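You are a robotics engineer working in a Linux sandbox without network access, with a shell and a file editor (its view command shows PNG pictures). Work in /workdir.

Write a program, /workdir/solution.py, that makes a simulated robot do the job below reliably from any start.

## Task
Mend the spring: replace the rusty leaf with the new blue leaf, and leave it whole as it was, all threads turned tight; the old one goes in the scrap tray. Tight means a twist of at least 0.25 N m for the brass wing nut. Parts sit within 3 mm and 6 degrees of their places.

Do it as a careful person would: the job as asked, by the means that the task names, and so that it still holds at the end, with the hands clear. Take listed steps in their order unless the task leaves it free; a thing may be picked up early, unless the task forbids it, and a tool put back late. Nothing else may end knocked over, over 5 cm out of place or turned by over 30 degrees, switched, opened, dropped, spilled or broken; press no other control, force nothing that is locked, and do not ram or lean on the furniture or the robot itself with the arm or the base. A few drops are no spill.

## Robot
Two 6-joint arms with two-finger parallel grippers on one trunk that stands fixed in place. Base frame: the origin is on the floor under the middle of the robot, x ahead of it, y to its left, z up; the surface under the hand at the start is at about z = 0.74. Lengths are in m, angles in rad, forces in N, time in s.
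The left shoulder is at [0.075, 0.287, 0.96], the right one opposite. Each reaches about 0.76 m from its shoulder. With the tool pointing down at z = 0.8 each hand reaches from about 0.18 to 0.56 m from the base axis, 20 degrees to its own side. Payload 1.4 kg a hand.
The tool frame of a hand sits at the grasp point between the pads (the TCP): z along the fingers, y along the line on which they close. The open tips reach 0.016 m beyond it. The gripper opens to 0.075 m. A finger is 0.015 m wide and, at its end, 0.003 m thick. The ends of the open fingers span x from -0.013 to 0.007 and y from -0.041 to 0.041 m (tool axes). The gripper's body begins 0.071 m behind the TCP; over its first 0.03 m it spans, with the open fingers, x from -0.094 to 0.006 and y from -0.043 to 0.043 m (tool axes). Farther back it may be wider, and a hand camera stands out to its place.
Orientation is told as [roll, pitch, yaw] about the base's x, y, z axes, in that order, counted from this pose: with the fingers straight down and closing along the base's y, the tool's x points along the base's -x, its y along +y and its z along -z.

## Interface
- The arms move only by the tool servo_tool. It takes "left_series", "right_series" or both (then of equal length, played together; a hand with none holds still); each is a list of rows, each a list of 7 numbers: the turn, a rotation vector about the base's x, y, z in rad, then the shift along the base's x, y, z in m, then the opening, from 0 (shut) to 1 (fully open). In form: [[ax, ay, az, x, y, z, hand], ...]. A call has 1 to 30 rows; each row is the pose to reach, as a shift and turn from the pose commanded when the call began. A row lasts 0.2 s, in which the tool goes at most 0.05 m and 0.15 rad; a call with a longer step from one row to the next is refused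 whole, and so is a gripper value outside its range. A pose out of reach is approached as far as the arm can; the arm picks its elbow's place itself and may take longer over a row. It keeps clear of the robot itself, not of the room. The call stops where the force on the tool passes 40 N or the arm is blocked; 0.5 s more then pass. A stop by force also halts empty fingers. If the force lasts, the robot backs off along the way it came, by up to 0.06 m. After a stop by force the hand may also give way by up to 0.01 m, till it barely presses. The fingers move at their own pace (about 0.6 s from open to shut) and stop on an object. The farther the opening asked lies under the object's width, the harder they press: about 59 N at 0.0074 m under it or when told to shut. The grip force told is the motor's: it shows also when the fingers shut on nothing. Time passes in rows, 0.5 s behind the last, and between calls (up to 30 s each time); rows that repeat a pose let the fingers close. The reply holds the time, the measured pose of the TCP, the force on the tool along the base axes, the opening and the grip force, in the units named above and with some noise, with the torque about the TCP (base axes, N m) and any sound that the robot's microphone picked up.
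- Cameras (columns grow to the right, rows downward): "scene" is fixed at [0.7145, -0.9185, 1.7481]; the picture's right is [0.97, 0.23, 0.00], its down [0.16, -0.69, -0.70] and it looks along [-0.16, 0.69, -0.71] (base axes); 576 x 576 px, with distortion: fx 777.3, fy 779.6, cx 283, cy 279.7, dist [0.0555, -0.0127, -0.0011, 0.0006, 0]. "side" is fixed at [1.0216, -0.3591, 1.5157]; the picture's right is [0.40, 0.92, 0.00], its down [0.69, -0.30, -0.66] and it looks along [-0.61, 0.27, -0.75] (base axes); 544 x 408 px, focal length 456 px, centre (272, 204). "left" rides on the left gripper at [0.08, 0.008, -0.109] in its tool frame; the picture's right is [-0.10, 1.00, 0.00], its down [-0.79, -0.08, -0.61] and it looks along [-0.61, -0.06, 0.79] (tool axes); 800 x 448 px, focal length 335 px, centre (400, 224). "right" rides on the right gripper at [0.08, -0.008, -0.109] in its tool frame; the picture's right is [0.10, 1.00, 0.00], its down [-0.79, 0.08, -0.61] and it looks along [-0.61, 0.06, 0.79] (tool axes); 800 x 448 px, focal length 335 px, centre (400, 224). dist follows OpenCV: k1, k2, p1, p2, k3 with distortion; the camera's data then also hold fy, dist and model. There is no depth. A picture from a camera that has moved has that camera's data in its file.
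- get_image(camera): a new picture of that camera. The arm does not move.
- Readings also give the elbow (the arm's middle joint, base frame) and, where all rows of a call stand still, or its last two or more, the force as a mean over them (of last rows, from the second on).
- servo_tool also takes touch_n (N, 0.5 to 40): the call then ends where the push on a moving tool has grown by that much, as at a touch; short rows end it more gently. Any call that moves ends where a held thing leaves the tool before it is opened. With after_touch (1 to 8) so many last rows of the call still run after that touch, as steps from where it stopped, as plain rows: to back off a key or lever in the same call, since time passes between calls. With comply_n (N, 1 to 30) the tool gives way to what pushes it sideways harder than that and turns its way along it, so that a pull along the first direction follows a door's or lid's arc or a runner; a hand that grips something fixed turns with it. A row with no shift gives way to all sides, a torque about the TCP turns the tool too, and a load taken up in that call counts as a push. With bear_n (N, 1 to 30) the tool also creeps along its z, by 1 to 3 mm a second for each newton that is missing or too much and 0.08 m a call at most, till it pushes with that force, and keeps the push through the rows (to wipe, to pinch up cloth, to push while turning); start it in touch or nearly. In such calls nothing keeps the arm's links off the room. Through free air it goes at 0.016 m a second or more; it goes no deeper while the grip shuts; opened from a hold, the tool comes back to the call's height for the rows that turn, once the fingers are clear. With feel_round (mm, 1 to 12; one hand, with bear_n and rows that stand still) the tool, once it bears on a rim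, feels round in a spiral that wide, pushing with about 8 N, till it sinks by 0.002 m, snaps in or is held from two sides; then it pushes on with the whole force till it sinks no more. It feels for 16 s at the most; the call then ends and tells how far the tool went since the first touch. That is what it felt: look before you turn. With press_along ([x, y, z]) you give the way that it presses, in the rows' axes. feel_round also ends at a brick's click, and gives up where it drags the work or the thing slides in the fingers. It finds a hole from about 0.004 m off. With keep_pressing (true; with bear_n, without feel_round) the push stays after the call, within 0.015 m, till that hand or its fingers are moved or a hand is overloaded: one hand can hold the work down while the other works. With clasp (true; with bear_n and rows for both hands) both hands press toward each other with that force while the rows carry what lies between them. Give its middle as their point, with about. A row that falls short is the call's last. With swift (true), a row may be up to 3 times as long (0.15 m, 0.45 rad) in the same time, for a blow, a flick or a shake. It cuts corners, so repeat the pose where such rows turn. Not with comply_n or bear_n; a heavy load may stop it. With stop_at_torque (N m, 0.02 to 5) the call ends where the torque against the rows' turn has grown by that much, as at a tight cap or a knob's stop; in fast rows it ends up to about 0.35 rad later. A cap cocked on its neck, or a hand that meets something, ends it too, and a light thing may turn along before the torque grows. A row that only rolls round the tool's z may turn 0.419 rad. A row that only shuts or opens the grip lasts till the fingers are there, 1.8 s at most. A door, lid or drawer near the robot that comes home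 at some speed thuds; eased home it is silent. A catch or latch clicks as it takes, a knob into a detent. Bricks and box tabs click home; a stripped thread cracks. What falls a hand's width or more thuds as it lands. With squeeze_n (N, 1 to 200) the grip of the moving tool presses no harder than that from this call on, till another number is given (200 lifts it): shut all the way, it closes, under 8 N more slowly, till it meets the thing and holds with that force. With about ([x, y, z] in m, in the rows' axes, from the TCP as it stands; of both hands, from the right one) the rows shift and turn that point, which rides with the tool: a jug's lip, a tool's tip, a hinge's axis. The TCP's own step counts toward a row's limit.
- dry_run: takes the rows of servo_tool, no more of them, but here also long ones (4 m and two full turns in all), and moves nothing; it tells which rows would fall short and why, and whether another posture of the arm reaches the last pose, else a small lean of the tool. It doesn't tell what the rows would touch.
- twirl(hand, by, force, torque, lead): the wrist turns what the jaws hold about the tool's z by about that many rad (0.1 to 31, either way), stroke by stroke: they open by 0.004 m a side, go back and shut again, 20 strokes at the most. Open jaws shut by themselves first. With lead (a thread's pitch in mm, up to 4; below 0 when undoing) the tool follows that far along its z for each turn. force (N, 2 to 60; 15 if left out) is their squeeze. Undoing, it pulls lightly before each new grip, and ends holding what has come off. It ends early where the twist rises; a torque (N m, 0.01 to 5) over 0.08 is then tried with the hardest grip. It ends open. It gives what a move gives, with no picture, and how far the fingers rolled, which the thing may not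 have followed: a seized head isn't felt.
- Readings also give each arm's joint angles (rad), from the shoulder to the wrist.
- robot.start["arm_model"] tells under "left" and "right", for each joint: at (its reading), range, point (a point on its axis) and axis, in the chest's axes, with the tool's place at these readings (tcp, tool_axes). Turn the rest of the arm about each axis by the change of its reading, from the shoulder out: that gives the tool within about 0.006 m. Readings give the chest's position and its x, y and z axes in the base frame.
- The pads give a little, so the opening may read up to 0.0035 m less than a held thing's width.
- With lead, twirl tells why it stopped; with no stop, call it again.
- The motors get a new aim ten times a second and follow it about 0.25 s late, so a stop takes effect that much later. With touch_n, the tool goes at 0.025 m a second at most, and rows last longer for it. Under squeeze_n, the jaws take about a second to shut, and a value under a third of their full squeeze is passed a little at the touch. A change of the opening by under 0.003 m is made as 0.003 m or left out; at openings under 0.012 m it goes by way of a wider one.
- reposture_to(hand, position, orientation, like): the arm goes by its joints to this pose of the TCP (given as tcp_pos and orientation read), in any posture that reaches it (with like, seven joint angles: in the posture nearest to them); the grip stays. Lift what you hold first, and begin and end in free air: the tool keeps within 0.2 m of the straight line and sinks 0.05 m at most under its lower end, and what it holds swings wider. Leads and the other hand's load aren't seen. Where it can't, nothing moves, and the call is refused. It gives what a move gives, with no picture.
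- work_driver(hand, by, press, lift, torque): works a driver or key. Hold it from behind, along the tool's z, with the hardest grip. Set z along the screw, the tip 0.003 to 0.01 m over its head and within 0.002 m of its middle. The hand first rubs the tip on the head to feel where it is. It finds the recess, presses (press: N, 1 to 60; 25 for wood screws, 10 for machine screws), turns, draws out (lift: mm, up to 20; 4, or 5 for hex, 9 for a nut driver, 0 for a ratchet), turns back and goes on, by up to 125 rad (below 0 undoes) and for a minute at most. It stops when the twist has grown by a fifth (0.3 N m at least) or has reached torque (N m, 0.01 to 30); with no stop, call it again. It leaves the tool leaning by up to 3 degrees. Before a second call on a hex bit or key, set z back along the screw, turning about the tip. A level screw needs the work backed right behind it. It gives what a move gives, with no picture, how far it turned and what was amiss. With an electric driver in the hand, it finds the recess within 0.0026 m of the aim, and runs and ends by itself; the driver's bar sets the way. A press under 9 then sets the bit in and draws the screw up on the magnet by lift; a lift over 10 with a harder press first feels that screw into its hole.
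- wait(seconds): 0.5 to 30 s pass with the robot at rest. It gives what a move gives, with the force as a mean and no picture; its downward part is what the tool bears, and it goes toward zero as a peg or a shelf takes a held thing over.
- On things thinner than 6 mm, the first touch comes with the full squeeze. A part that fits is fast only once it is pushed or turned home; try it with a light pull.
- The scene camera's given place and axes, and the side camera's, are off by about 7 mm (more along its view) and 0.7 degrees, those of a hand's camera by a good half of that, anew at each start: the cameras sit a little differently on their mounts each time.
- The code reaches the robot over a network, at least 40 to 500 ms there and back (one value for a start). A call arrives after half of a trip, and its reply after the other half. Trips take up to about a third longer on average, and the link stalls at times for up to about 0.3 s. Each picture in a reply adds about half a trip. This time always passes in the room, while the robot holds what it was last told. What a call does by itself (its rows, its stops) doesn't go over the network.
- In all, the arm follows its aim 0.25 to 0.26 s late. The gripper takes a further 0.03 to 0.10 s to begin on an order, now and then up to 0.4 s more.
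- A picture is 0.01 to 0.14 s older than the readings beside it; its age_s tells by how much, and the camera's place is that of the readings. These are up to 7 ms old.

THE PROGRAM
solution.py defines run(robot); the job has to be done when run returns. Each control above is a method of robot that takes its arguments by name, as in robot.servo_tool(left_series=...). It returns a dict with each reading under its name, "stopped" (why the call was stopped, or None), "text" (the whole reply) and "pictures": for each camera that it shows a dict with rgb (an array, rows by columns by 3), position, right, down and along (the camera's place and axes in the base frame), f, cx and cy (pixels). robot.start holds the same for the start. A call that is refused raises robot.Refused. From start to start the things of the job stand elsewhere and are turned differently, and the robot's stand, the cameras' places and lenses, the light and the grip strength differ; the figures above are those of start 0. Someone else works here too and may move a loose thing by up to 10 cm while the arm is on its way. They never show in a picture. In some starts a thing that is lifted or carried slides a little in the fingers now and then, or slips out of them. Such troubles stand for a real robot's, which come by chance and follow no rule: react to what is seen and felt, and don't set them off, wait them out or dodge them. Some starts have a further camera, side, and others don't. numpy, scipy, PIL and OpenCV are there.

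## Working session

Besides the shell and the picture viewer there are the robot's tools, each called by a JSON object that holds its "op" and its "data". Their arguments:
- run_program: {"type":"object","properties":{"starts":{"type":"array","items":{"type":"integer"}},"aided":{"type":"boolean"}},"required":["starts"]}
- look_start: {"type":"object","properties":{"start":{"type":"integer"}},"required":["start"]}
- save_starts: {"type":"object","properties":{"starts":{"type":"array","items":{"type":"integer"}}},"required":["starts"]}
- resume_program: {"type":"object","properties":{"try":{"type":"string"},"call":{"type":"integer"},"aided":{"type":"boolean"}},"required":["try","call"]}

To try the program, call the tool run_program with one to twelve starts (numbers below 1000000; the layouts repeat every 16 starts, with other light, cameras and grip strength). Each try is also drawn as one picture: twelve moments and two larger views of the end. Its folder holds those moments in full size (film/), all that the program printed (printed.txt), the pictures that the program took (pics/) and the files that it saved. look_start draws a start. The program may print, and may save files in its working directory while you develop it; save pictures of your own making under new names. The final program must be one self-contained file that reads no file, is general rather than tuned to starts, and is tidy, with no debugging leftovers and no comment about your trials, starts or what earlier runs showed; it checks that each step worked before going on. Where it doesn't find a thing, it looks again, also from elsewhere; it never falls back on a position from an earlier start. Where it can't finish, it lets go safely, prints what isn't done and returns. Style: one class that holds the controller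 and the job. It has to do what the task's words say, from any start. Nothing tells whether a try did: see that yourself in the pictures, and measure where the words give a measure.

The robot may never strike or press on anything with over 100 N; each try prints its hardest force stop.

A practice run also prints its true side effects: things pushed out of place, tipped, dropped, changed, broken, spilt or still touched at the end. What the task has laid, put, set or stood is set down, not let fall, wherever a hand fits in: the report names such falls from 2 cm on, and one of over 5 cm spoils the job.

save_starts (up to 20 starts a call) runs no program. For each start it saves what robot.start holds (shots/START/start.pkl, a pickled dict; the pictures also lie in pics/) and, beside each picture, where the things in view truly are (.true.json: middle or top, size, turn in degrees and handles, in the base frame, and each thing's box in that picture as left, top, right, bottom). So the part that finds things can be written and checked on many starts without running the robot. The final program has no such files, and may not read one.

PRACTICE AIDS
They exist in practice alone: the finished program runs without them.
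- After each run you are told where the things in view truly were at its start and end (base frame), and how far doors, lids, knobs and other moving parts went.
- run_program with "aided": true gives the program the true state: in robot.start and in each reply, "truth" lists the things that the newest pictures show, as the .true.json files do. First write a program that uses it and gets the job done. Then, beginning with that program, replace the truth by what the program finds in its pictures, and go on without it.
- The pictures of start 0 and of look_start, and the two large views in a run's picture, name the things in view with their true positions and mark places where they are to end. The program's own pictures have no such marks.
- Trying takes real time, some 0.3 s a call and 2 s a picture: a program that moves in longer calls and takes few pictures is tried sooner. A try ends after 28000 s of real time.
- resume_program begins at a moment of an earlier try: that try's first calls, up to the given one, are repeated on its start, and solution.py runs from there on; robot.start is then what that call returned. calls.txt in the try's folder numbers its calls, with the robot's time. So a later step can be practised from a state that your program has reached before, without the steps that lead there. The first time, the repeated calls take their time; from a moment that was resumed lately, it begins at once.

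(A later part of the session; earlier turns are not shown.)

{"op": "run_program", "data": {"starts": [0,5], "aided": true}}

```text
start 0: the program ran to its end; ended at 25 s after 8 calls; force stops 0; side effects: none; picture: runs/018_start0/film.png
truly, at the start (base frame, m): long black leaf middle [0.47, 0.046, 0.804], turned -45.0 degrees; blue leaf middle [0.281, 0.096, 0.749], turned -50.0 degrees; short black leaf middle [0.47, 0.046, 0.826], turned -45.0 degrees; red clip pin middle [0.389, 0.118, 0.824], turned -45.0 degrees; red clip pin middle [0.542, -0.035, 0.824], turned -45.0 degrees; brass wing nut middle [0.47, 0.046, 0.844], turned -45.0 degrees; rusty leaf middle [0.47, 0.046, 0.815], turned -45.0 degrees; scrap top [0.566, -0.24, 0.744], turned -45.0 degrees; scrap tray middle [0.566, -0.24, 0.752], turned -45.0 degrees
truly, at the end (base frame, m): long black leaf middle [0.47, 0.046, 0.804], turned -45.0 degrees; blue leaf middle [0.281, 0.096, 0.749], turned -50.0 degrees; short black leaf middle [0.47, 0.046, 0.826], turned -45.0 degrees; red clip pin middle [0.389, 0.118, 0.824], turned -45.0 degrees; red clip pin middle [0.542, -0.035, 0.824], turned -45.0 degrees; brass wing nut middle [0.47, 0.046, 0.844], turned -45.0 degrees; rusty leaf middle [0.47, 0.046, 0.815], turned -45.0 degrees; scrap top [0.566, -0.24, 0.744], turned -45.0 degrees; scrap tray middle [0.566, -0.24, 0.752], turned -45.0 degrees; leaflet middle [0.69, 0.267, 0.873], turned -39.0 degrees
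    fit  gripper n 566 score 0.00 agree 0.81 [0.3 0.1 -0.1 | 0.11 -0.26 -0.33] 0.1s
    fit  gripper n 565 score 0.00 agree 0.83 [-0.1 -0.5 0.1 | -0.20 0.03 -0.01] 0.1s
    fit 000_left stand n 603 score 0.79 agree 0.85 [9.2 -10.4 3.3 | 0.30 -5.60 -3.35] 1.1s
    fit 000_right stand n 808 score 0.87 agree 0.89 [13.2 7.5 -1.1 | -2.16 2.32 0.34] 1.0s
  #1 t12 r -> (146 -431 260) off [0.4 -0.6 -0.1 | 0.06 -0.57 0.02] F [3. 1. 0.] M [-0.06  0.02 -0.05] w 75.0 
  #2 t15 l -> (-70 -20 210) off [0.4 1.6 -0.7 | -0.09 0.10 -0.03] F [-2. -1. -1.] M [-0.02 -0.01  0.05] w 75.0 
    fit 003_left stand n 880 score 0.86 agree 0.93 [-1.5 2.1 -1.6 | 0.53 -0.66 0.23] 1.0s
  #4 t21 l -> (-350 102 262) off [0.2 -1.5 1.2 | 0.27 0.02 -0.23] F [3. 2. 2.] M [0.01 0.04 0.  ] w 75.0 
    fit 005_scene stand n 586 score 0.83 agree 0.78 [9.5 16.6 1.2 | 0.54 0.01 -2.43] 0.8s
    fit 006_right stand n 610 score 0.86 agree 0.89 [-2.7 8.5 -3.3 | -0.64 0.84 0.16] 0.9s
    fit 007_left stand n 944 score 0.84 agree 0.79 [-3.8 6.7 1.6 | 1.00 1.21 -0.14] 0.9s
    fit 008_side stand n 603 score 0.80 agree 0.81 [3.4 -8.4 -5.0 | -0.01 -0.08 -3.35] 0.6s
    fit 008_side blue leaf n 112 score 0.96 agree 0.90 [13.3 0.5 0.0 | -0.02 0.08 -1.64] 0.1s
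    meas blue leaf True (-169.9 -98.5 17.4 | -0.0 0.1 174.4) 
    fit 008_side tray n 356 score 0.96 agree 0.70 [5.8 1.5 -0.1 | -0.33 -0.23 0.28] 0.1s
    meas tray True (269.8 -132.5 -0.1 | -0.3 -0.2 0.3) 
== checkpoint survey call 8

start 5: the program ran to its end; ended at 23 s after 8 calls; force stops 0; side effects: none; picture: runs/018_start5/film.png
truly, at the start (base frame, m): long black leaf middle [0.399, 0.117, 0.804], turned -45.0 degrees; blue leaf middle [0.277, 0.191, 0.749], turned 37.0 degrees; short black leaf middle [0.399, 0.117, 0.826], turned -45.0 degrees; red clip pin middle [0.318, 0.189, 0.824], turned -45.0 degrees; red clip pin middle [0.471, 0.036, 0.824], turned -45.0 degrees; brass wing nut middle [0.399, 0.117, 0.844], turned -45.0 degrees; rusty leaf middle [0.399, 0.117, 0.815], turned -45.0 degrees; scrap top [0.426, -0.066, 0.744], turned 144.0 degrees; scrap tray middle [0.426, -0.066, 0.752], turned 144.0 degrees; leaflet middle [0.524, 0.386, 0.873], turned -43.0 degrees
truly, at the end (base frame, m): long black leaf middle [0.399, 0.117, 0.804], turned -45.0 degrees; blue leaf middle [0.277, 0.191, 0.749], turned 37.0 degrees; short black leaf middle [0.399, 0.117, 0.826], turned -45.0 degrees; red clip pin middle [0.318, 0.189, 0.824], turned -45.0 degrees; red clip pin middle [0.471, 0.036, 0.824], turned -45.0 degrees; brass wing nut middle [0.399, 0.117, 0.844], turned -45.0 degrees; rusty leaf middle [0.399, 0.117, 0.815], turned -45.0 degrees; scrap top [0.426, -0.066, 0.744], turned 144.0 degrees; leaflet middle [0.524, 0.386, 0.873], turned -43.0 degrees; scrap tray middle [0.426, -0.066, 0.752], turned 144.0 degrees
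    fit  gripper n 556 score 0.00 agree 0.82 [-0.8 -0.6 0.0 | -0.28 0.41 0.11] 0.1s
    fit  gripper n 556 score 0.00 agree 0.79 [-0.9 -0.5 0.3 | -0.24 0.33 -0.03] 0.1s
    fit 000_left stand n 805 score 0.83 agree 0.91 [-1.1 -3.4 1.4 | -0.20 -0.62 -4.46] 0.9s
    fit 000_right stand n 860 score 0.87 agree 0.86 [6.6 1.1 -2.6 | 1.12 -2.73 3.90] 0.9s
  #1 t12 r -> (257 -426 261) off [0.8 -2.1 0.7 | -0.04 -0.46 -0.03] F [1. 3. 1.] M [ 0.01  0.04 -0.03] w 75.0 
  #2 t14 l -> (-70 -20 210) off [0.1 0.3 -1.1 | 0.06 -0.15 0.12] F [2. 0. 0.] M [-0.01 -0.02 -0.01] w 75.0 
    fit 003_left stand n 887 score 0.87 agree 0.92 [-0.6 1.0 -0.0 | 0.30 -0.01 0.34] 1.0s
  #4 t19 l -> (-263 87 261) off [1.5 -0.9 0.3 | 0.33 0.03 -0.00] F [2. 1. 1.] M [0.04 0.01 0.03] w 75.0 
    fit 005_scene stand n 467 score 0.81 agree 0.77 [-6.5 -24.1 -11.9 | -0.68 -0.08 1.06] 0.5s
    fit 006_right stand n 549 score 0.81 agree 0.75 [2.5 1.4 -3.0 | -1.30 0.69 0.33] 0.7s
    fit 007_left stand n 1082 score 0.84 agree 0.79 [-2.0 -0.5 1.1 | -0.00 1.04 -0.06] 1.1s
    fit 008_side stand n 581 score 0.86 agree 0.77 [3.1 4.7 3.5 | 0.25 -0.28 -0.01] 0.8s
    fit 007_left blue leaf n 201 score 0.73 agree 0.83 [-12.7 2.0 0.0 | 0.10 -0.07 -1.62] 0.2s
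    meas blue leaf True (-137.0 -18.1 17.4 | 0.1 -0.1 -97.6) 
    fit 005_scene tray n 421 score 0.79 agree 0.66 [1.4 9.1 -0.1 | -0.10 0.19 5.14] 0.4s
    meas tray True (147.2 -111.2 -0.1 | -0.1 0.2 -170.9) 
== checkpoint survey call 8
```

```bash
cd /workdir; wc -l src/*.py dev/*.py; cat src/a_geo.py
```

```text
   230 src/a_geo.py
   259 src/b_vis.py
   146 src/c_kin.py
   419 src/d_ctl.py
    14 src/e_job.py
    13 dev/an1.py
    30 dev/an2.py
    14 dev/an3.py
    12 dev/an4.py
    12 dev/an5.py
    69 dev/ba.py
    24 dev/ba2.py
    38 dev/base.py
    15 dev/col0.py
     8 dev/col1.py
    15 dev/e1.py
    23 dev/e2.py
    21 dev/edge.py
    33 dev/fit0.py
   119 dev/geo.py
    31 dev/grip.py
    10 dev/grip1.py
    67 dev/grip2.py
    53 dev/h.py
    19 dev/hull.py
    14 dev/hull2.py
    52 dev/kin.py
    17 dev/mont.py
    10 dev/slab.py
    20 dev/t1.py
    20 dev/t2.py
    12 dev/t3.py
    25 dev/top.py
    21 dev/top2.py
    36 dev/x1.py
     5 dev/x10.py
    25 dev/x2.py
    18 dev/x3.py
    31 dev/x4.py
    31 dev/x5.py
    21 dev/x6.py
    14 dev/x7.py
    12 dev/x8.py
    11 dev/x9.py
    13 dev/zoom.py
  2102 total
"""Mend a leaf spring: swap its rusty leaf for the blue one.

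Lengths are in millimetres. Poses are 4 x 4 matrices in the frame of the spring's stand: x runs
along the spring, y from the pins' heads to their tips, z up from the table. The hand cameras
measure where the hands truly are by fitting a model of the spring to their pictures.
"""
from functools import partial, reduce
from types import SimpleNamespace

import cv2
import numpy as np
from numpy.linalg import inv, norm
from scipy import ndimage
from scipy.spatial.transform import Rotation

HANDS = ("left", "right")
TABLE_HEIGHT = 740.0
FULL_OPENING = 75.0
SPARE_OPENING = 18.0

# Materials, with the mean and spread of their colours (see material_maps). PLAIN is anything but wood.
WOOD, GREEN, DARK, STEEL, RED, BRASS, RUST, BLUE, PLAIN, FINGER = range(10)
COLOURS = np.array([
    [(0.00, 0.01, -0.06), (0.035, 0.05, 0.22)],
    [(-0.22, 0.09, -0.72), (0.06, 0.05, 0.29)],
    [(-0.02, 0.19, -0.86), (0.045, 0.045, 0.28)],
    [(-0.12, 0.25, -0.20), (0.06, 0.06, 0.33)],
    [(0.87, 0.12, -0.67), (0.17, 0.09, 0.39)],
    [(0.19, -0.65, -0.85), (0.09, 0.22, 0.50)],
    [(0.37, -0.18, -0.58), (0.07, 0.07, 0.26)],
    [(-0.38, 0.62, -0.47), (0.09, 0.09, 0.28)]], np.float32)

CLIP_X = 108.0
BOLT_TOP = 105.3
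LEAF_THICKNESS = 8.0
PIN_HOLE_Z = 84.5
PIN_HOME_Y = -41.2


# ---------------------------------------------------------------- poses

def frame(rotation=np.eye(3), position=(0, 0, 0)):
    pose = np.eye(4)
    pose[:3, :3], pose[:3, 3] = rotation, position
    return pose


def rotation(vector):
    return cv2.Rodrigues(np.array(vector, float))[0]


def rotation_vector(matrix):
    return Rotation.from_matrix(matrix).as_rotvec()


def shift(x=0.0, y=0.0, z=0.0):
    return frame(position=(x, y, z))


def turn(axis, degrees):
    return frame(rotation(np.eye(3)["xyz".index(axis)] * np.radians(degrees)))


def carry(pose, points):
    return points @ pose[:3, :3].T + pose[:3, 3]


def nudge(pose, step):
    """The pose shifted by step[:3] and turned about its own origin by step[3:]."""
    return frame(rotation(step[3:]) @ pose[:3, :3], pose[:3, 3] + step[:3])


def gap(start, goal):
    """The step that nudges start into goal."""
    return np.r_[goal[:3, 3] - start[:3, 3], rotation_vector(goal[:3, :3] @ start[:3, :3].T)]


def heading(pose):
    return np.degrees(np.arctan2(pose[1, 0], pose[0, 0]))


def level(x, y, z, yaw):
    """Level poses, one for each element of the arguments."""
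    x, y, z, yaw = (np.ravel(each) for each in np.broadcast_arrays(x, y, z, np.radians(yaw)))
    poses = np.tile(np.eye(4), (len(x), 1, 1))
    poses[:, :3, :3], poses[:, :3, 3] = Rotation.from_rotvec(np.outer(yaw, (0, 0, 1))).as_matrix(), np.c_[x, y, z]
    return poses


def spread(millimetres, degrees):
    """Covariance of a step, from the standard deviations of its shift and its turn."""
    return np.diag(np.r_[np.ones(3) * millimetres, np.ones(3) * np.radians(degrees)] ** 2)


def grip(position, yaw, lean):
    """A tool pose. At yaw 0 the jaws close along y and a lean points the fingers toward +x."""
    return shift(*position) @ turn("z", yaw) @ turn("y", 180 - lean)


def pinch(point, yaw, lean):
    """The grip that has the lowest corner of the fingertips level with the point, and their middle over it."""
    return shift(z=4.1 * abs(np.sin(np.radians(lean)))) @ grip(point, yaw, lean) @ shift(-2.4, 0, -15.6)


# ---------------------------------------------------------------- shapes

def prism(outline, low, high, axis=2):
    return np.array([np.insert(np.array(outline, float), axis, end, 1) for end in (low, high)])


def box(x0, x1, y0, y1, z0, z1):
    return prism([(x0, y0), (x1, y0), (x1, y1), (x0, y1)], z0, z1)


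def rod(radius, low, high, axis=2, sides=12):
    angles = (np.arange(sides) + 0.5) * 2 * np.pi / sides
    return prism(radius * np.c_[np.cos(angles), np.sin(angles)], low, high, axis)


def solid(pieces):
    """Corners, face planes and edges of a body made of convex (material, two rings) pieces."""
    corners, normals, offsets, materials, first, edges = [], [], [], [], [], []
    for material, rings in pieces:
        count, corner, face = rings.shape[1], len(corners), len(normals)
        middle = rings.mean((0, 1))
        sides = [rings[[0, 0, 1, 1], [i, (i + 1) % count, (i + 1) % count, i]] for i in range(count)]
        for polygon in [*rings, *sides]:
            spokes = polygon - polygon.mean(0)
            normal = np.cross(spokes, np.roll(spokes, -1, 0)).sum(0)
            normal *= np.sign(normal @ (polygon.mean(0) - middle)) / norm(normal)
            normals.append(normal)
            offsets.append(normal @ polygon.mean(0))
            materials.append(material)
        for i in range(count):
            j = (i + 1) % count
            edges += [(corner + i, corner + j, face, face + 2 + i),
                      (corner + count + i, corner + count + j, face + 1, face + 2 + i),
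                      (corner + j, corner + count + j, face + 2 + i, face + 2 + j)]
        first.append(face)
        corners += list(rings.reshape(-1, 3))
    points = [np.linspace(corners[i], corners[j], int(norm(corners[j] - corners[i]) / 12) + 2) for i, j, _, _ in edges]
    return SimpleNamespace(
        hulls=[rings.reshape(-1, 3) for _, rings in pieces], points=np.unique(np.vstack(points).round(), axis=0),
        corners=np.array(corners), normals=np.array(normals), offsets=np.array(offsets),
        materials=np.array(materials), first=np.array(first), edges=np.array(edges),
        piece=np.searchsorted(first, np.arange(len(normals)), "right") - 1)


def leaf_pieces(half_length, material, top=0.0, tip_width=11.1):
    """An arched leaf, with the middle of its upper face at the height top."""
    stations = np.r_[np.linspace(23.5, half_length - 14, int(half_length / 32) + 1), half_length]
    rings = []
    for x in np.r_[-stations[::-1], stations]:
        width = tip_width if abs(x) == half_length else 17.1
        run = abs(x) - 23.5
        z = top - run ** 2 / 1070 + 2.65 * (run / 200) ** 3
        rings.append([(x, -width, z), (x, width, z),
                      (x, width, z - LEAF_THICKNESS), (x, -width, z - LEAF_THICKNESS)])
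    return [(material, np.array(rings[i:i + 2])) for i in range(len(rings) - 1)]


def leaf_solid(half_length, material):
    return solid(leaf_pieces(half_length, material) + [(DARK, rod(5.0, -1, 0.1, sides=16))])


def stand_solid():
    """The base plate with the bolt, the clips and the two leaves that stay on it."""
    pieces = [(GREEN, box(-255, 255, -40, 40, 0, 4)), (GREEN, box(-21.8, 21.8, -14.2, 14.2, 4, 60)),
              (STEEL, rod(4.1, 68, BOLT_TOP))]
    for x in (1, -1):
        pieces.append((STEEL, rod(5.6, -25.9, 25.9, 1) + [222.6 * x, 0, 20.5]))
        for y in (1, -1):
            flare = [(18.3, 88.8), (21.1, 88.8), (23.6, 97), (20.8, 97)]
            pieces += [(material, rings * [x, y, 1]) for material, rings in (
                (STEEL, rod(6.5, 4, 11.2, sides=6) + [170, 29.2, 0]),
                (GREEN, box(210, 235.2, 20.1, 25.7, 4, 31.5)),
                (STEEL, box(CLIP_X - 11, CLIP_X + 11, 18.3, 21.1, 48.6, 88.8)),
                (STEEL, prism(flare, CLIP_X - 11, CLIP_X + 11, 0)))]
    return solid(pieces + leaf_pieces(224.4, DARK, 68, 17.1) + leaf_pieces(165, DARK, 76))


def pin_solid():
    """A pin along y, with the outer end of its head at the origin."""
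    point = np.array([rod(2.7, 66, 70, 1)[0], rod(1.5, 66, 70, 1)[1]])
    return solid([(RED, box(-7, 7, 0, 20, -7, 7)), (STEEL, rod(2.7, 20, 66, 1)), (STEEL, point)])


def nut_solid():
    wing = prism([(11.3, 4.3), (23.9, 9.6), (23.9, 23.5), (21.4, 24.8), (15, 24.8), (8.7, 12.8)], -2.3, 2.3, 1)
    return solid([(BRASS, rod(10.4, 0, 12.4, sides=20)), (BRASS, wing), (BRASS, wing * [-1, 1, 1])])


def tray_solid():
    walls = [box(152, 155, -50, 50, 0, 25), box(-155, 155, 47, 50, 0, 25)]
    return solid([(STEEL, box(-152, 152, -47, 47, 0, 4))] + [(PLAIN, wall * [k, k, 1]) for wall in walls for k in (1, -1)])


def trunk_solid():
    """The slab that carries the arms, and the arms' feet, in the base frame."""
    return solid([(PLAIN, box(-80, 163, -428, 428, 798, 860))]
                 + [(PLAIN, rod(48, 860, 1000, sides=8) + [60, y, 0]) for y in (300, -300)])


def hand_points(hand, opening):
    """Points on the outside of a whole hand, with its camera and wrist, in the tool frame."""
    finger = np.array([box(-1.7, 6.5, 0, 3.5, 15.6, 0)[0], box(-75, 6.5, 0, 27, -62, 0)[0]]) + [0, opening / 2, 0]
    camera = box(70, 102, -6, 22, -135, -100) * [1, 1 if hand == "left" else -1, 1]
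    return solid([(FINGER, rings) for rings in (
        finger, finger * [1, -1, 1], camera, box(0, 70, -5, 5, -128, -118), box(-76, -12, -32, 32, -230, -101),
        box(-94, 6, -43, 43, -101, -70), box(-94, 6, -14, 14, -71, -70))]).points


def gripper_solid(hand, opening):
    """The fingers and their rail in the tool frame."""
    mirror = 1 if hand == "left" else -1
    levels = (15.6, 2, -6.5, -35, -50.6, -61.7)
    backs = (-1.7, -12.9, -21.5, -46.5, -64.1, -74.9)
    insides = (0, -0.4, 0.2, 1.8, 3.4, 4.2)
    pieces = [box(-80, -1.8, -38.1, 38.1, -100, -70.2),
              (box(-60, 5.2, -35.3, 24.7, -70.1, -63.2) + [0, opening / 2, 0]) * [1, mirror, 1]]
    for side, ridge, bevel, outsides in ((-1, 0.4, 0.5, (3.5, 6.1, 6.7, 18.1, 25, 26.6)),
                                         (1, -0.8, 3.0, (3.2, 5.8, 8.6, 20.4, 26.7, 26.9))):
        rings = [[(6.5, inside, z), (6.5, outside - (0.5 if z > 0 else bevel), z),
                  (6.0 if z > 0 else ridge, outside, z), (back, inside + 0.2, z), (back, inside, z)]
                 for z, back, inside, outside in zip(levels, backs, insides, outsides)]
        rings = (np.array(rings) + [0, opening / 2, 0]) * [1, side * mirror, 1]
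        pieces += [rings[i:i + 2] for i in range(len(rings) - 1)]
    return solid([(FINGER, rings) for rings in pieces])
```

```bash
cd /workdir; cat src/b_vis.py src/c_kin.py
```

```text
# ---------------------------------------------------------------- pictures

def material_maps(rgb):
    """For each material, how likely each pixel shows it; colours count from that of the table."""
    logs = np.log(cv2.GaussianBlur(rgb.astype(np.float32), (0, 0), 0.8) + 8)
    colour = np.dstack([logs[..., 0] - logs[..., 1], logs[..., 2] - logs[..., 1], logs.mean(2)])
    few = colour[::4, ::4].reshape(-1, 3)
    wood = few[((few > (0.02, -0.36, 4.5)) & (few < (0.26, -0.13, 6))).all(1)]
    colour -= np.median(wood, 0) if len(wood) > 300 else np.float32([0.12, -0.24, 4.85])
    odds = np.array([(1 + (((colour - mean) / sigma) ** 2).sum(2) / 6) ** -4.5 / sigma.prod()
                     for mean, sigma in COLOURS])
    odds /= odds.sum(0) + 0.5
    return np.vstack([odds, 1 - odds[:1]])


def read_picture(picture):
    """A picture free of distortion, with its lens and the camera's pose in the base frame."""
    rgb, focal = picture["rgb"], np.array([picture["f"], picture.get("fy", picture["f"])])
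    centre = np.array([picture["cx"], picture["cy"]]) - 0.5
    if "dist" in picture:
        matrix = np.array([[focal[0], 0, centre[0]], [0, focal[1], centre[1]], [0, 0, 1]])
        rgb = cv2.undistort(np.ascontiguousarray(rgb), matrix, np.array(picture["dist"], float))
    axes = Rotation.from_matrix(np.array([picture[key] for key in ("right", "down", "along")]).T)
    return SimpleNamespace(
        rgb=rgb, focal=focal, centre=centre, size=np.array(rgb.shape[1::-1]), maps=material_maps(rgb),
        shade=np.sqrt(rgb.astype(np.float32) + 4) * 16,
        told=frame(axes.as_matrix(), np.array(picture["position"]) * 1000))


def project(view, points):
    return points[..., :2] / np.maximum(points[..., 2:], 1) * view.focal + view.centre


def rays_through(view, pixels):
    return np.c_[(pixels - view.centre) / view.focal, np.ones(len(pixels))]


def pick(image, pixels, outside=0.0):
    return cv2.remap(image, pixels.astype(np.float32), None, cv2.INTER_LINEAR, borderValue=outside)


def cast(bodies, rays):
    """What each ray from the camera meets first among the bodies {name: (solid, pose)}."""
    hit = SimpleNamespace(depth=np.full(len(rays), np.inf), body=np.full(len(rays), "", object),
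                          material=np.full(len(rays), WOOD), normal=np.zeros((len(rays), 3)))
    for name, (shape, pose) in bodies.items():
        corners = carry(pose, shape.corners)
        flat = corners[:, :2] / np.maximum(corners[:, 2:], 1e-3)
        near = np.flatnonzero(((rays[:, :2] >= flat.min(0)) & (rays[:, :2] <= flat.max(0))).all(1))
        if not len(near):
            continue
        normals = shape.normals @ pose[:3, :3].T
        slopes = (rays[near] @ normals.T).astype(np.float32)
        slopes[np.abs(slopes) < 1e-9] = 1e-9
        depths = (shape.offsets + normals @ pose[:3, 3]).astype(np.float32) / slopes
        entries = np.where(slopes < 0, depths, -1e9)
        enter = np.maximum.reduceat(entries, shape.first, 1)
        leave = np.minimum.reduceat(np.where(slopes > 0, depths, 1e9), shape.first, 1)
        enter = np.where((enter < leave) & (enter > 0), enter, np.inf)
        closer = enter.min(1) < hit.depth[near]
        near, enter, entries = near[closer], enter[closer], entries[closer]
        face = np.where(shape.piece == enter.argmin(1)[:, None], entries, -2e9).argmax(1)
        hit.depth[near], hit.body[near] = enter.min(1), name
        hit.material[near], hit.normal[near] = shape.materials[face], normals[face]
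    return hit


def outline(view, bodies, names, spacing=4.0):
    """Points on the edges of the named bodies that show in the picture, and the way across them."""
    starts, ends = [], []
    for shape, pose in (bodies[name] for name in names):
        front = shape.normals @ inv(pose)[:3, 3] > shape.offsets
        i, j, left, right = shape.edges.T
        sharp = (shape.normals[left] * shape.normals[right]).sum(1) < 0.75
        corners = carry(pose, shape.corners)
        shown = (front[left] != front[right]) | (front[left] & sharp)
        shown &= (corners[i, 2] > 5) & (corners[j, 2] > 5)
        starts.append(corners[i[shown]])
        ends.append(corners[j[shown]])
    starts, ends = np.vstack(starts), np.vstack(ends)
    along = project(view, ends) - project(view, starts)
    counts = np.minimum(np.round(norm(along, axis=1) / spacing), 300).astype(int)
    edge = np.repeat(np.arange(len(counts)), counts)
    share = (np.arange(len(edge)) - np.repeat(np.cumsum(counts) - counts, counts) + 0.5) / counts[edge]
    points = starts[edge] + (ends - starts)[edge] * share[:, None]
    pixels = project(view, points)
    across = along[edge] @ [[0, 1], [-1, 0]] / norm(along[edge], axis=1)[:, None]
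    keep = ((pixels > 5) & (pixels < view.size - 6)).all(1)
    keep[keep] = cast(bodies, rays_through(view, pixels[keep])).depth > points[keep, 2] - 0.7
    points, pixels, across = points[keep], pixels[keep], across[keep]
    a, b, far_a, far_b = (cast(bodies, rays_through(view, pixels + step * across)) for step in (-1.3, 1.3, -3.5, 3.5))
    crease = (a.material != WOOD) & ((a.normal * b.normal).sum(1) < 0.75)
    crease &= (far_a.material == a.material) & (far_b.material == a.material)
    keep = np.where(a.material == b.material, crease, True)
    if "gripper" in names:
        keep &= a.material != b.material
    else:
        keep &= ~np.any([(side.material == FINGER) & (side.depth < points[:, 2] + 3) for side in (far_a, far_b)], 0)
    across[b.depth < a.depth] *= -1
    return points[keep], across[keep]


def find_edges(view, pixels, across, reach):
    """How far across each point the picture's nearest clear edge lies, and how strong it is."""
    steps = np.arange(-reach - 1, reach + 1.01, 0.5)
    line = pixels[:, None] + steps[:, None] * across[:, None]
    along = (across @ [[0, 1], [-1, 0]])[:, None]
    shades = sum(pick(view.shade, np.clip(line + side * along, 0, view.size - 1)) for side in (-1, 0, 1)) / 3
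    slope, steps = norm(shades[:, 4:] - shades[:, :-4], axis=2), steps[2:-2]
    peaks = (slope[:, 1:-1] >= slope[:, :-2]) & (slope[:, 1:-1] > slope[:, 2:])
    merit = peaks * np.sqrt(slope[:, 1:-1]) * np.exp(-0.5 * (steps[1:-1] / (0.7 * reach)) ** 2)
    best, rows = merit.argmax(1) + 1, np.arange(len(pixels))
    before, peak, after = (slope[rows, best + k] for k in (-1, 0, 1))
    offsets = steps[best] + 0.25 * (before - after) / np.minimum(before - 2 * peak + after, -1e-6)
    found = merit.max(1) > 0
    return offsets * found, peak * found


def probes(view, bodies, names):
    """Points beside the named bodies' edges, by (material, whether it should show there)."""
    points, across = outline(view, bodies, names, 3.0)
    pixels = project(view, points)
    own = cast(bodies, rays_through(view, pixels - 1.3 * across)).material
    rays = rays_through(view, np.vstack([pixels + step * across for step in (-6, -2.5, 2.5, 6)]))
    hit, depth = cast(bodies, rays), np.tile(points[:, 2], 4)
    inside = np.isin(hit.body, names)
    material = np.where(inside, hit.material, np.tile(own, 4))
    usable = (inside | ((hit.depth > depth) & (hit.material != material))) & ~np.isin(material, (WOOD, FINGER))
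    points = rays * np.where(inside, hit.depth, depth)[:, None]
    groups = {}
    for key in sorted(set(zip(material[usable], inside[usable]))):
        members = points[usable & (material == key[0]) & (inside == key[1])]
        groups[key] = members[np.linspace(0, len(members) - 1, min(len(members), 50)).astype(int)]
    return groups


def cover(view, bodies):
    """The pixels behind which the bodies lie."""
    mask = np.zeros(view.size[::-1], np.uint8)
    for shape, pose in bodies:
        for corners in shape.hulls:
            corners = carry(pose, corners)
            points = np.linspace(corners[:, None], corners, 2 if corners[:, 2].min() > 20 else 30).reshape(-1, 3)
            if (points[:, 2] > 20).any():
                cv2.fillConvexPoly(mask, cv2.convexHull(project(view, points[points[:, 2] > 20]).astype(np.int32)), 1)
    return cv2.dilate(mask, np.ones((5, 5))) > 0


def search(view, groups, anchor, covariance, hidden):
    """The step of the anchor frame that best lays the probes on their materials, and their score."""
    random = np.random.default_rng(0)
    local = {key: carry(inv(anchor), points).astype(np.float32) for key, points in groups.items()}
    total = sum(map(len, local.values()))

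    def places(steps, points):
        axes = (anchor[:3, :3] @ Rotation.from_rotvec(steps[:, 3:]).as_matrix()).astype(np.float32)
        return project(view, points @ axes.transpose(0, 2, 1) + carry(anchor, steps[:, :3])[:, None].astype(np.float32))

    mean, cloud = np.zeros(6), covariance
    scatter = places(random.multivariate_normal(mean, cloud, 50), np.vstack(list(local.values()))).std(0).mean()
    maps = {material: np.where(hidden, 0.3, view.maps[material]).astype(np.float32) for material, _ in local}
    for blur in (blur for blur in (9, 6, 4, 3, 2, 1.5, 1, 0.7) if blur <= max(1, scatter)):
        steps = random.multivariate_normal(mean, cloud, 3000 if cloud is covariance else 800)
        blurred = {material: cv2.GaussianBlur(image, (0, 0), blur) for material, image in maps.items()}
        scores = 0
        for (material, inside), points in local.items():
            shown = pick(blurred[material], places(steps, points), 0.3)
            scores = scores + (shown if inside else 1 - shown).sum(1) / total
        best = np.argsort(0.001 * ((steps @ inv(covariance)) * steps).sum(1) - scores)[:40]
        mean, cloud = steps[best[:15]].mean(0), 1.3 * np.cov(steps[best].T) + 1e-4 * covariance
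    return mean, scores[best[0]]


def fit(view, bodies, names, anchor, covariance, riders=()):
    """Fit the named bodies to the picture by moving the anchor frame, which the riders follow too.

    All poses are in the camera's frame; the covariance is that of a step in the anchor's own axes.
    """
    result = SimpleNamespace(step=np.zeros(6), score=0.0, agreement=0.0, points=np.zeros((0, 3)))

    def moved():
        motion = anchor @ nudge(np.eye(4), result.step) @ inv(anchor)
        return {name: (shape, motion @ pose if name in (*names, *riders) else pose)
                for name, (shape, pose) in bodies.items()}

    if len(outline(view, bodies, names)[0]) < 15:
        return result
    hidden = cover(view, [bodies[name] for name in bodies if name == "gripper" and name not in names])
    groups = probes(view, bodies, names)
    for (_, inside), points in groups.items():
        if inside:
            for pixel in project(view, points).astype(int):
                cv2.circle(hidden.view(np.uint8), tuple(map(int, pixel)), 6, 0, -1)
    if groups:
        result.step, result.score = search(view, groups, anchor, covariance, hidden)
    for reach in (4, 3, 2, 2):
        points, across = outline(view, moved(), names, 4.0 if "stand" in names else 2.5)
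        if len(points) < 15:
            result.agreement = 0.0
            return result
        offsets, strengths = find_edges(view, project(view, points), across, reach)
        pull = view.focal[0] / points[:, 2:] * np.c_[across, -(across * points[:, :2]).sum(1) / points[:, 2]]
        arms = points - carry(anchor, result.step[:3])
        slopes = np.c_[pull @ anchor[:3, :3], np.cross(arms, pull) @ anchor[:3, :3]]
        change = np.zeros(6)
        for _ in range(4):
            weights = np.clip(strengths / 25, 0, 1) ** 2 / (1 + ((offsets - slopes @ change) / (0.25 * reach)) ** 2)
            weights *= 4 * min(1.0, 100 / max(weights.sum(), 1))
            result.information = slopes.T @ (slopes * weights[:, None])
            change = np.linalg.solve(result.information + inv(covariance),
                                     slopes.T @ (weights * offsets) - inv(covariance) @ result.step)
        result.step = gap(np.eye(4), nudge(nudge(np.eye(4), result.step), change))
        result.points = points
        result.agreement = np.mean((np.abs(offsets - slopes @ change) < 0.8) & (strengths > 10))
    return result


def plan_view(view, image, middle, half_size, cell, height, outside=0.0):
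    """The image as it lies on a level plane, on a square grid of cells round the middle."""
    steps = np.arange(-half_size, half_size + cell / 2, cell)
    x, y = np.meshgrid(middle[0] + steps, middle[1] + steps)
    points = carry(inv(view.pose), np.dstack([x, y, x * 0 + height]))
    steep = view.pose[2, 3] - height > 0.35 * norm(points, axis=2)
    return np.where(steep & (points[..., 2] > 1), pick(image, project(view, points), outside), np.float32(outside))


def spot(view, bodies, middle, radius, hidden, explained):
    """Where on the table the bodies match the picture best: their level pose and its score."""
    size = max(norm(carry(pose, shape.corners)[:, :2], axis=1).max() for shape, pose in bodies.values())
    cell = np.clip(size / 40, 1.5, 4.0)
    count, margin = int(size / cell) + 5, int(radius / cell)
    steps = np.arange(-count, count + 1) * cell
    x, y = np.meshgrid(steps, steps)
    above = shift(z=5000) @ turn("x", 180)
    hit = cast({name: (shape, inv(above) @ pose) for name, (shape, pose) in bodies.items()},
               np.c_[x.ravel() / 5000, -y.ravel() / 5000, np.ones(x.size)])
    layers = []
    for material in set(hit.material) - {WOOD, PLAIN}:
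        inside = (hit.material == material).reshape(x.shape).astype(np.uint8)
        if inside.sum() * cell ** 2 < 150:
            continue
        ring = cv2.dilate(inside, np.ones((7, 7))) - inside
        image = np.where(hidden, 0.1, view.maps[material] * ~explained - 0.4 * view.maps[WOOD]).astype(np.float32)
        height = 5000 - np.median(hit.depth[hit.material == material])
        layers.append((np.float32(inside / inside.sum() - 0.6 * ring / ring.sum()),
                       plan_view(view, image, middle, (count + margin) * cell, cell, height, 0.1)))
    distance = np.hypot(*np.meshgrid(*[np.arange(-margin, margin + 1) / margin] * 2))
    best = (-1.0, None)
    for yaw in range(0, 360, 4):
        spin = cv2.getRotationMatrix2D((count, count), -yaw, 1)
        scores = sum(cv2.matchTemplate(plane, cv2.warpAffine(pattern, spin, x.shape), cv2.TM_CCORR)
                     for pattern, plane in layers) / len(layers) - 0.05 * distance
        row, column = np.unravel_index(scores.argmax(), scores.shape)
        if scores[row, column] > best[0]:
            place = shift(middle[0] + (column - margin) * cell, middle[1] + (row - margin) * cell)
            best = (scores[row, column], place @ turn("z", yaw))
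    return best[1], best[0]


# ---------------------------------------------------------------- arms

JOINT_FRICTION = np.array([3.5, 11, 5, 5, 6, 5]) * 1e-3   # rad by which a joint trails its command
JOINT_STIFFNESS = np.array([80, 80, 80, 20, 10, 10]) * 1e3   # N mm per rad


def reading_pose(reply, hand):
    axes = Rotation.from_euler("xyz", reply[hand + "_orientation"]).as_matrix() @ np.diag([-1, 1, -1])
    return frame(axes, np.array(reply[hand + "_tcp_pos"]) * 1000)


def read_arm(start, hand):
    """An arm's joints in the base frame, and what the controller keeps about it."""
    model = {key: np.array(value) for key, value in start["arm_model"][hand].items()}
    real = norm(model["axis"], axis=1) > 0.5
    chest = frame(Rotation.from_matrix(np.array(start["chest axes"]).T).as_matrix(),
                  np.array(start["chest position"]) * 1000)
    axes = model["axis"][real] @ chest[:3, :3].T
    return SimpleNamespace(
        real=real, zero=model["at"][real], limits=model["range"][real].T,
        points=carry(chest, model["point"][real] * 1000), axes=axes / norm(axes, axis=1)[:, None],
        tool=chest @ frame(Rotation.from_matrix(model["tool_axes"].T).as_matrix(), model["tcp"] * 1000),
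        joints=model["at"][real], command=model["at"][real], lead=np.zeros(6), sag=np.zeros(6),
        aim=model["at"][real], travel=0.0, load=0.0, opening=FULL_OPENING, held=None, parked=False)


def forward(arm, joints):
    """The tool's pose as the motors tell it, and its Jacobian."""
    pose, points, axes = np.eye(4), [], []
    for point, axis, angle in zip(arm.points, arm.axes, joints - arm.zero):
        points.append(carry(pose, point))
        axes.append(pose[:3, :3] @ axis)
        swing = rotation(axis * angle)
        pose = pose @ frame(swing, point - swing @ point)
    pose, points, axes = pose @ arm.tool, np.array(points), np.array(axes)
    return pose, np.vstack([np.cross(axes, pose[:3, 3] - points).T, axes.T])


def inverse(arm, goal, joints):
    """The joint angles that come nearest to the goal, and by how much they miss it."""
    weights = np.array([1, 1, 1, 300, 300, 300])
    for _ in range(40):
        pose, jacobian = forward(arm, joints)
        error, jacobian = weights * gap(pose, goal), weights[:, None] * jacobian
        step = np.linalg.solve(jacobian.T @ jacobian + 40 * np.eye(6), jacobian.T @ error)
        moved = np.clip(joints + step * 0.3 / max(0.3, np.abs(step).max()), *arm.limits)
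        if np.abs(moved - joints).max() < 2e-5:
            break
        joints = moved
    return joints, norm(error)


def strain(arm, poses):
    """How near each tool pose in the base frame is to the arm's limits; infinite beyond them."""
    wrist = poses[:, :3, :3] @ (-44, 0, -166) + poses[:, :3, 3] - (*arm.points[0, :2], arm.points[1, 2])
    outward = wrist * (1, 1, 0) / norm(wrist[:, :2], axis=1)[:, None]
    sideways = np.cross((0, 0, 1), outward)
    hinge = np.cross(sideways, poses[:, :3, 2])
    hinge /= norm(hinge, axis=1)[:, None]
    pointing = np.cross(hinge, sideways)
    span = wrist - 74 * pointing - 20 * outward
    length = norm(span, axis=1)
    forearm = np.arcsin(span[:, 2] / length) - np.arccos(np.clip((length - 6200 / length) / 504, -1, 1))
    bend = np.degrees(forearm - np.arctan2(pointing[:, 2], (pointing * outward).sum(1)))
    roll = np.degrees(np.arccos(np.clip((hinge * poses[:, :3, 0]).sum(1), -1, 1)))
    cost = (np.maximum(length - 400, 0) / 60) ** 2 + (np.maximum(roll - 90, 0) / 15) ** 2
    return np.where((length < 503) & (length > 170) & (roll < 111) & (bend < 98), cost, np.inf)


def error_basis(pose, jacobian):
    """How a step of the stand, of each joint and of the tool on its wrist moves the tool."""
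    stand = np.eye(6)
    stand[:3, 3:] = np.cross(np.eye(3), pose[:3, 3]).T
    return np.hstack([stand, jacobian, np.kron(np.eye(2), pose[:3, :3])])


def error_variances(node, others):
    """How much of each term of error_basis a posture shares with the others."""
    same_arm = np.array([other.hand == node.hand for other in others])[:, None]
    same_load = np.array([other.load == node.load for other in others])[:, None]
    apart = norm(np.array([other.joints for other in others]) - node.joints, axis=1)[:, None]
    since = np.abs(np.array([other.travel for other in others]) - node.travel)[:, None]
    near, recent = np.exp(-0.5 * (apart / 0.8) ** 2), np.exp(-since / 1.0)
    joints = np.radians([1.5, 1, 1, 2, 2, 2]) ** 2 + np.radians([0.2, 0.3, 0.3, 0.5, 0.5, 0.5]) ** 2 * near
    joints = joints + np.radians([0.02, 0.15, 0.15, 0.2, 0.1, 0.1]) ** 2 * same_load
    tool = np.diag(spread(2.5, 0.7)) + np.diag(spread(1.5, 0.3)) * near + np.diag(spread(0.4, 0.15)) * recent
    stand = np.tile(np.diag(spread((25, 25, 8), (0.5, 0.5, 3))), (len(others), 1))
    return np.hstack([stand, joints * same_arm, tool * same_arm])


# ---------------------------------------------------------------- room

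CELL = 4.0
AXES = (*[np.arange(-520, 521, CELL, np.float32)] * 2, np.arange(0, 300, CELL, np.float32))
AMPLE = 24.0
TRUNK = trunk_solid()


def stamp(field, shape, pose):
    """Enter a body in a field, which holds each cell's distance from the nearest thing."""
    normals = shape.normals @ pose[:3, :3].T
    planes = np.c_[normals, shape.offsets + normals @ pose[:3, 3]].astype(np.float32)
    for piece, corners in enumerate(shape.hulls):
        corners = carry(pose, corners)
        spans = tuple(slice(*np.searchsorted(axis, (along.min() - AMPLE, along.max() + AMPLE)))
                      for axis, along in zip(AXES, corners.T))
        x, y, z = np.ix_(*(axis[span] for axis, span in zip(AXES, spans)))
        distance = reduce(np.maximum, (a * x + b * y + (c * z - d) for a, b, c, d in planes[shape.piece == piece]))
        field[spans] = np.minimum(field[spans], distance)


def overhead(field):
    """The field for things that come down or go up: each cell counts what lies above it too."""
    return np.minimum.accumulate(field[..., ::-1], 2)[..., ::-1].copy()


def clearance(field, poses, points):
    """For each pose, the least value that the field has at the points carried by it."""
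    least = [np.zeros(0)]
    for first in range(0, len(poses), 2000):
        some = poses[first:first + 2000]
        places = some[:, :3, :3] @ points.T + some[:, :3, 3:] - [[axis[0]] for axis in AXES]
        least.append(ndimage.map_coordinates(field, places.transpose(1, 0, 2) / CELL, order=1, mode="nearest").min(1))
    return np.concatenate(least)


def crowding(room, least, enough):
    return np.where(room > least, 6 * (np.maximum(enough - room, 0) / (enough - least)) ** 2, np.inf)


def flood(start, costs):
    """The cheapest sum of costs from the start to each cell of a grid, by steps between neighbours."""
    while True:
        sums = np.minimum(start, ndimage.minimum_filter(start, 3, mode="nearest") + costs)
        if (sums == start).all():
            return sums
        start = sums


def trace_back(sums, cell):
    """The cells on the cheapest way from the start of a flood to this cell."""
    way, padded = [np.array(cell)], np.pad(sums, 1, constant_values=np.inf)
    while sums[tuple(way[0])] > 0:
        around = padded[tuple(slice(i, i + 3) for i in way[0])]
        way.insert(0, way[0] + np.unravel_index(around.argmin(), around.shape) - 1)
    return np.array(way)
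```

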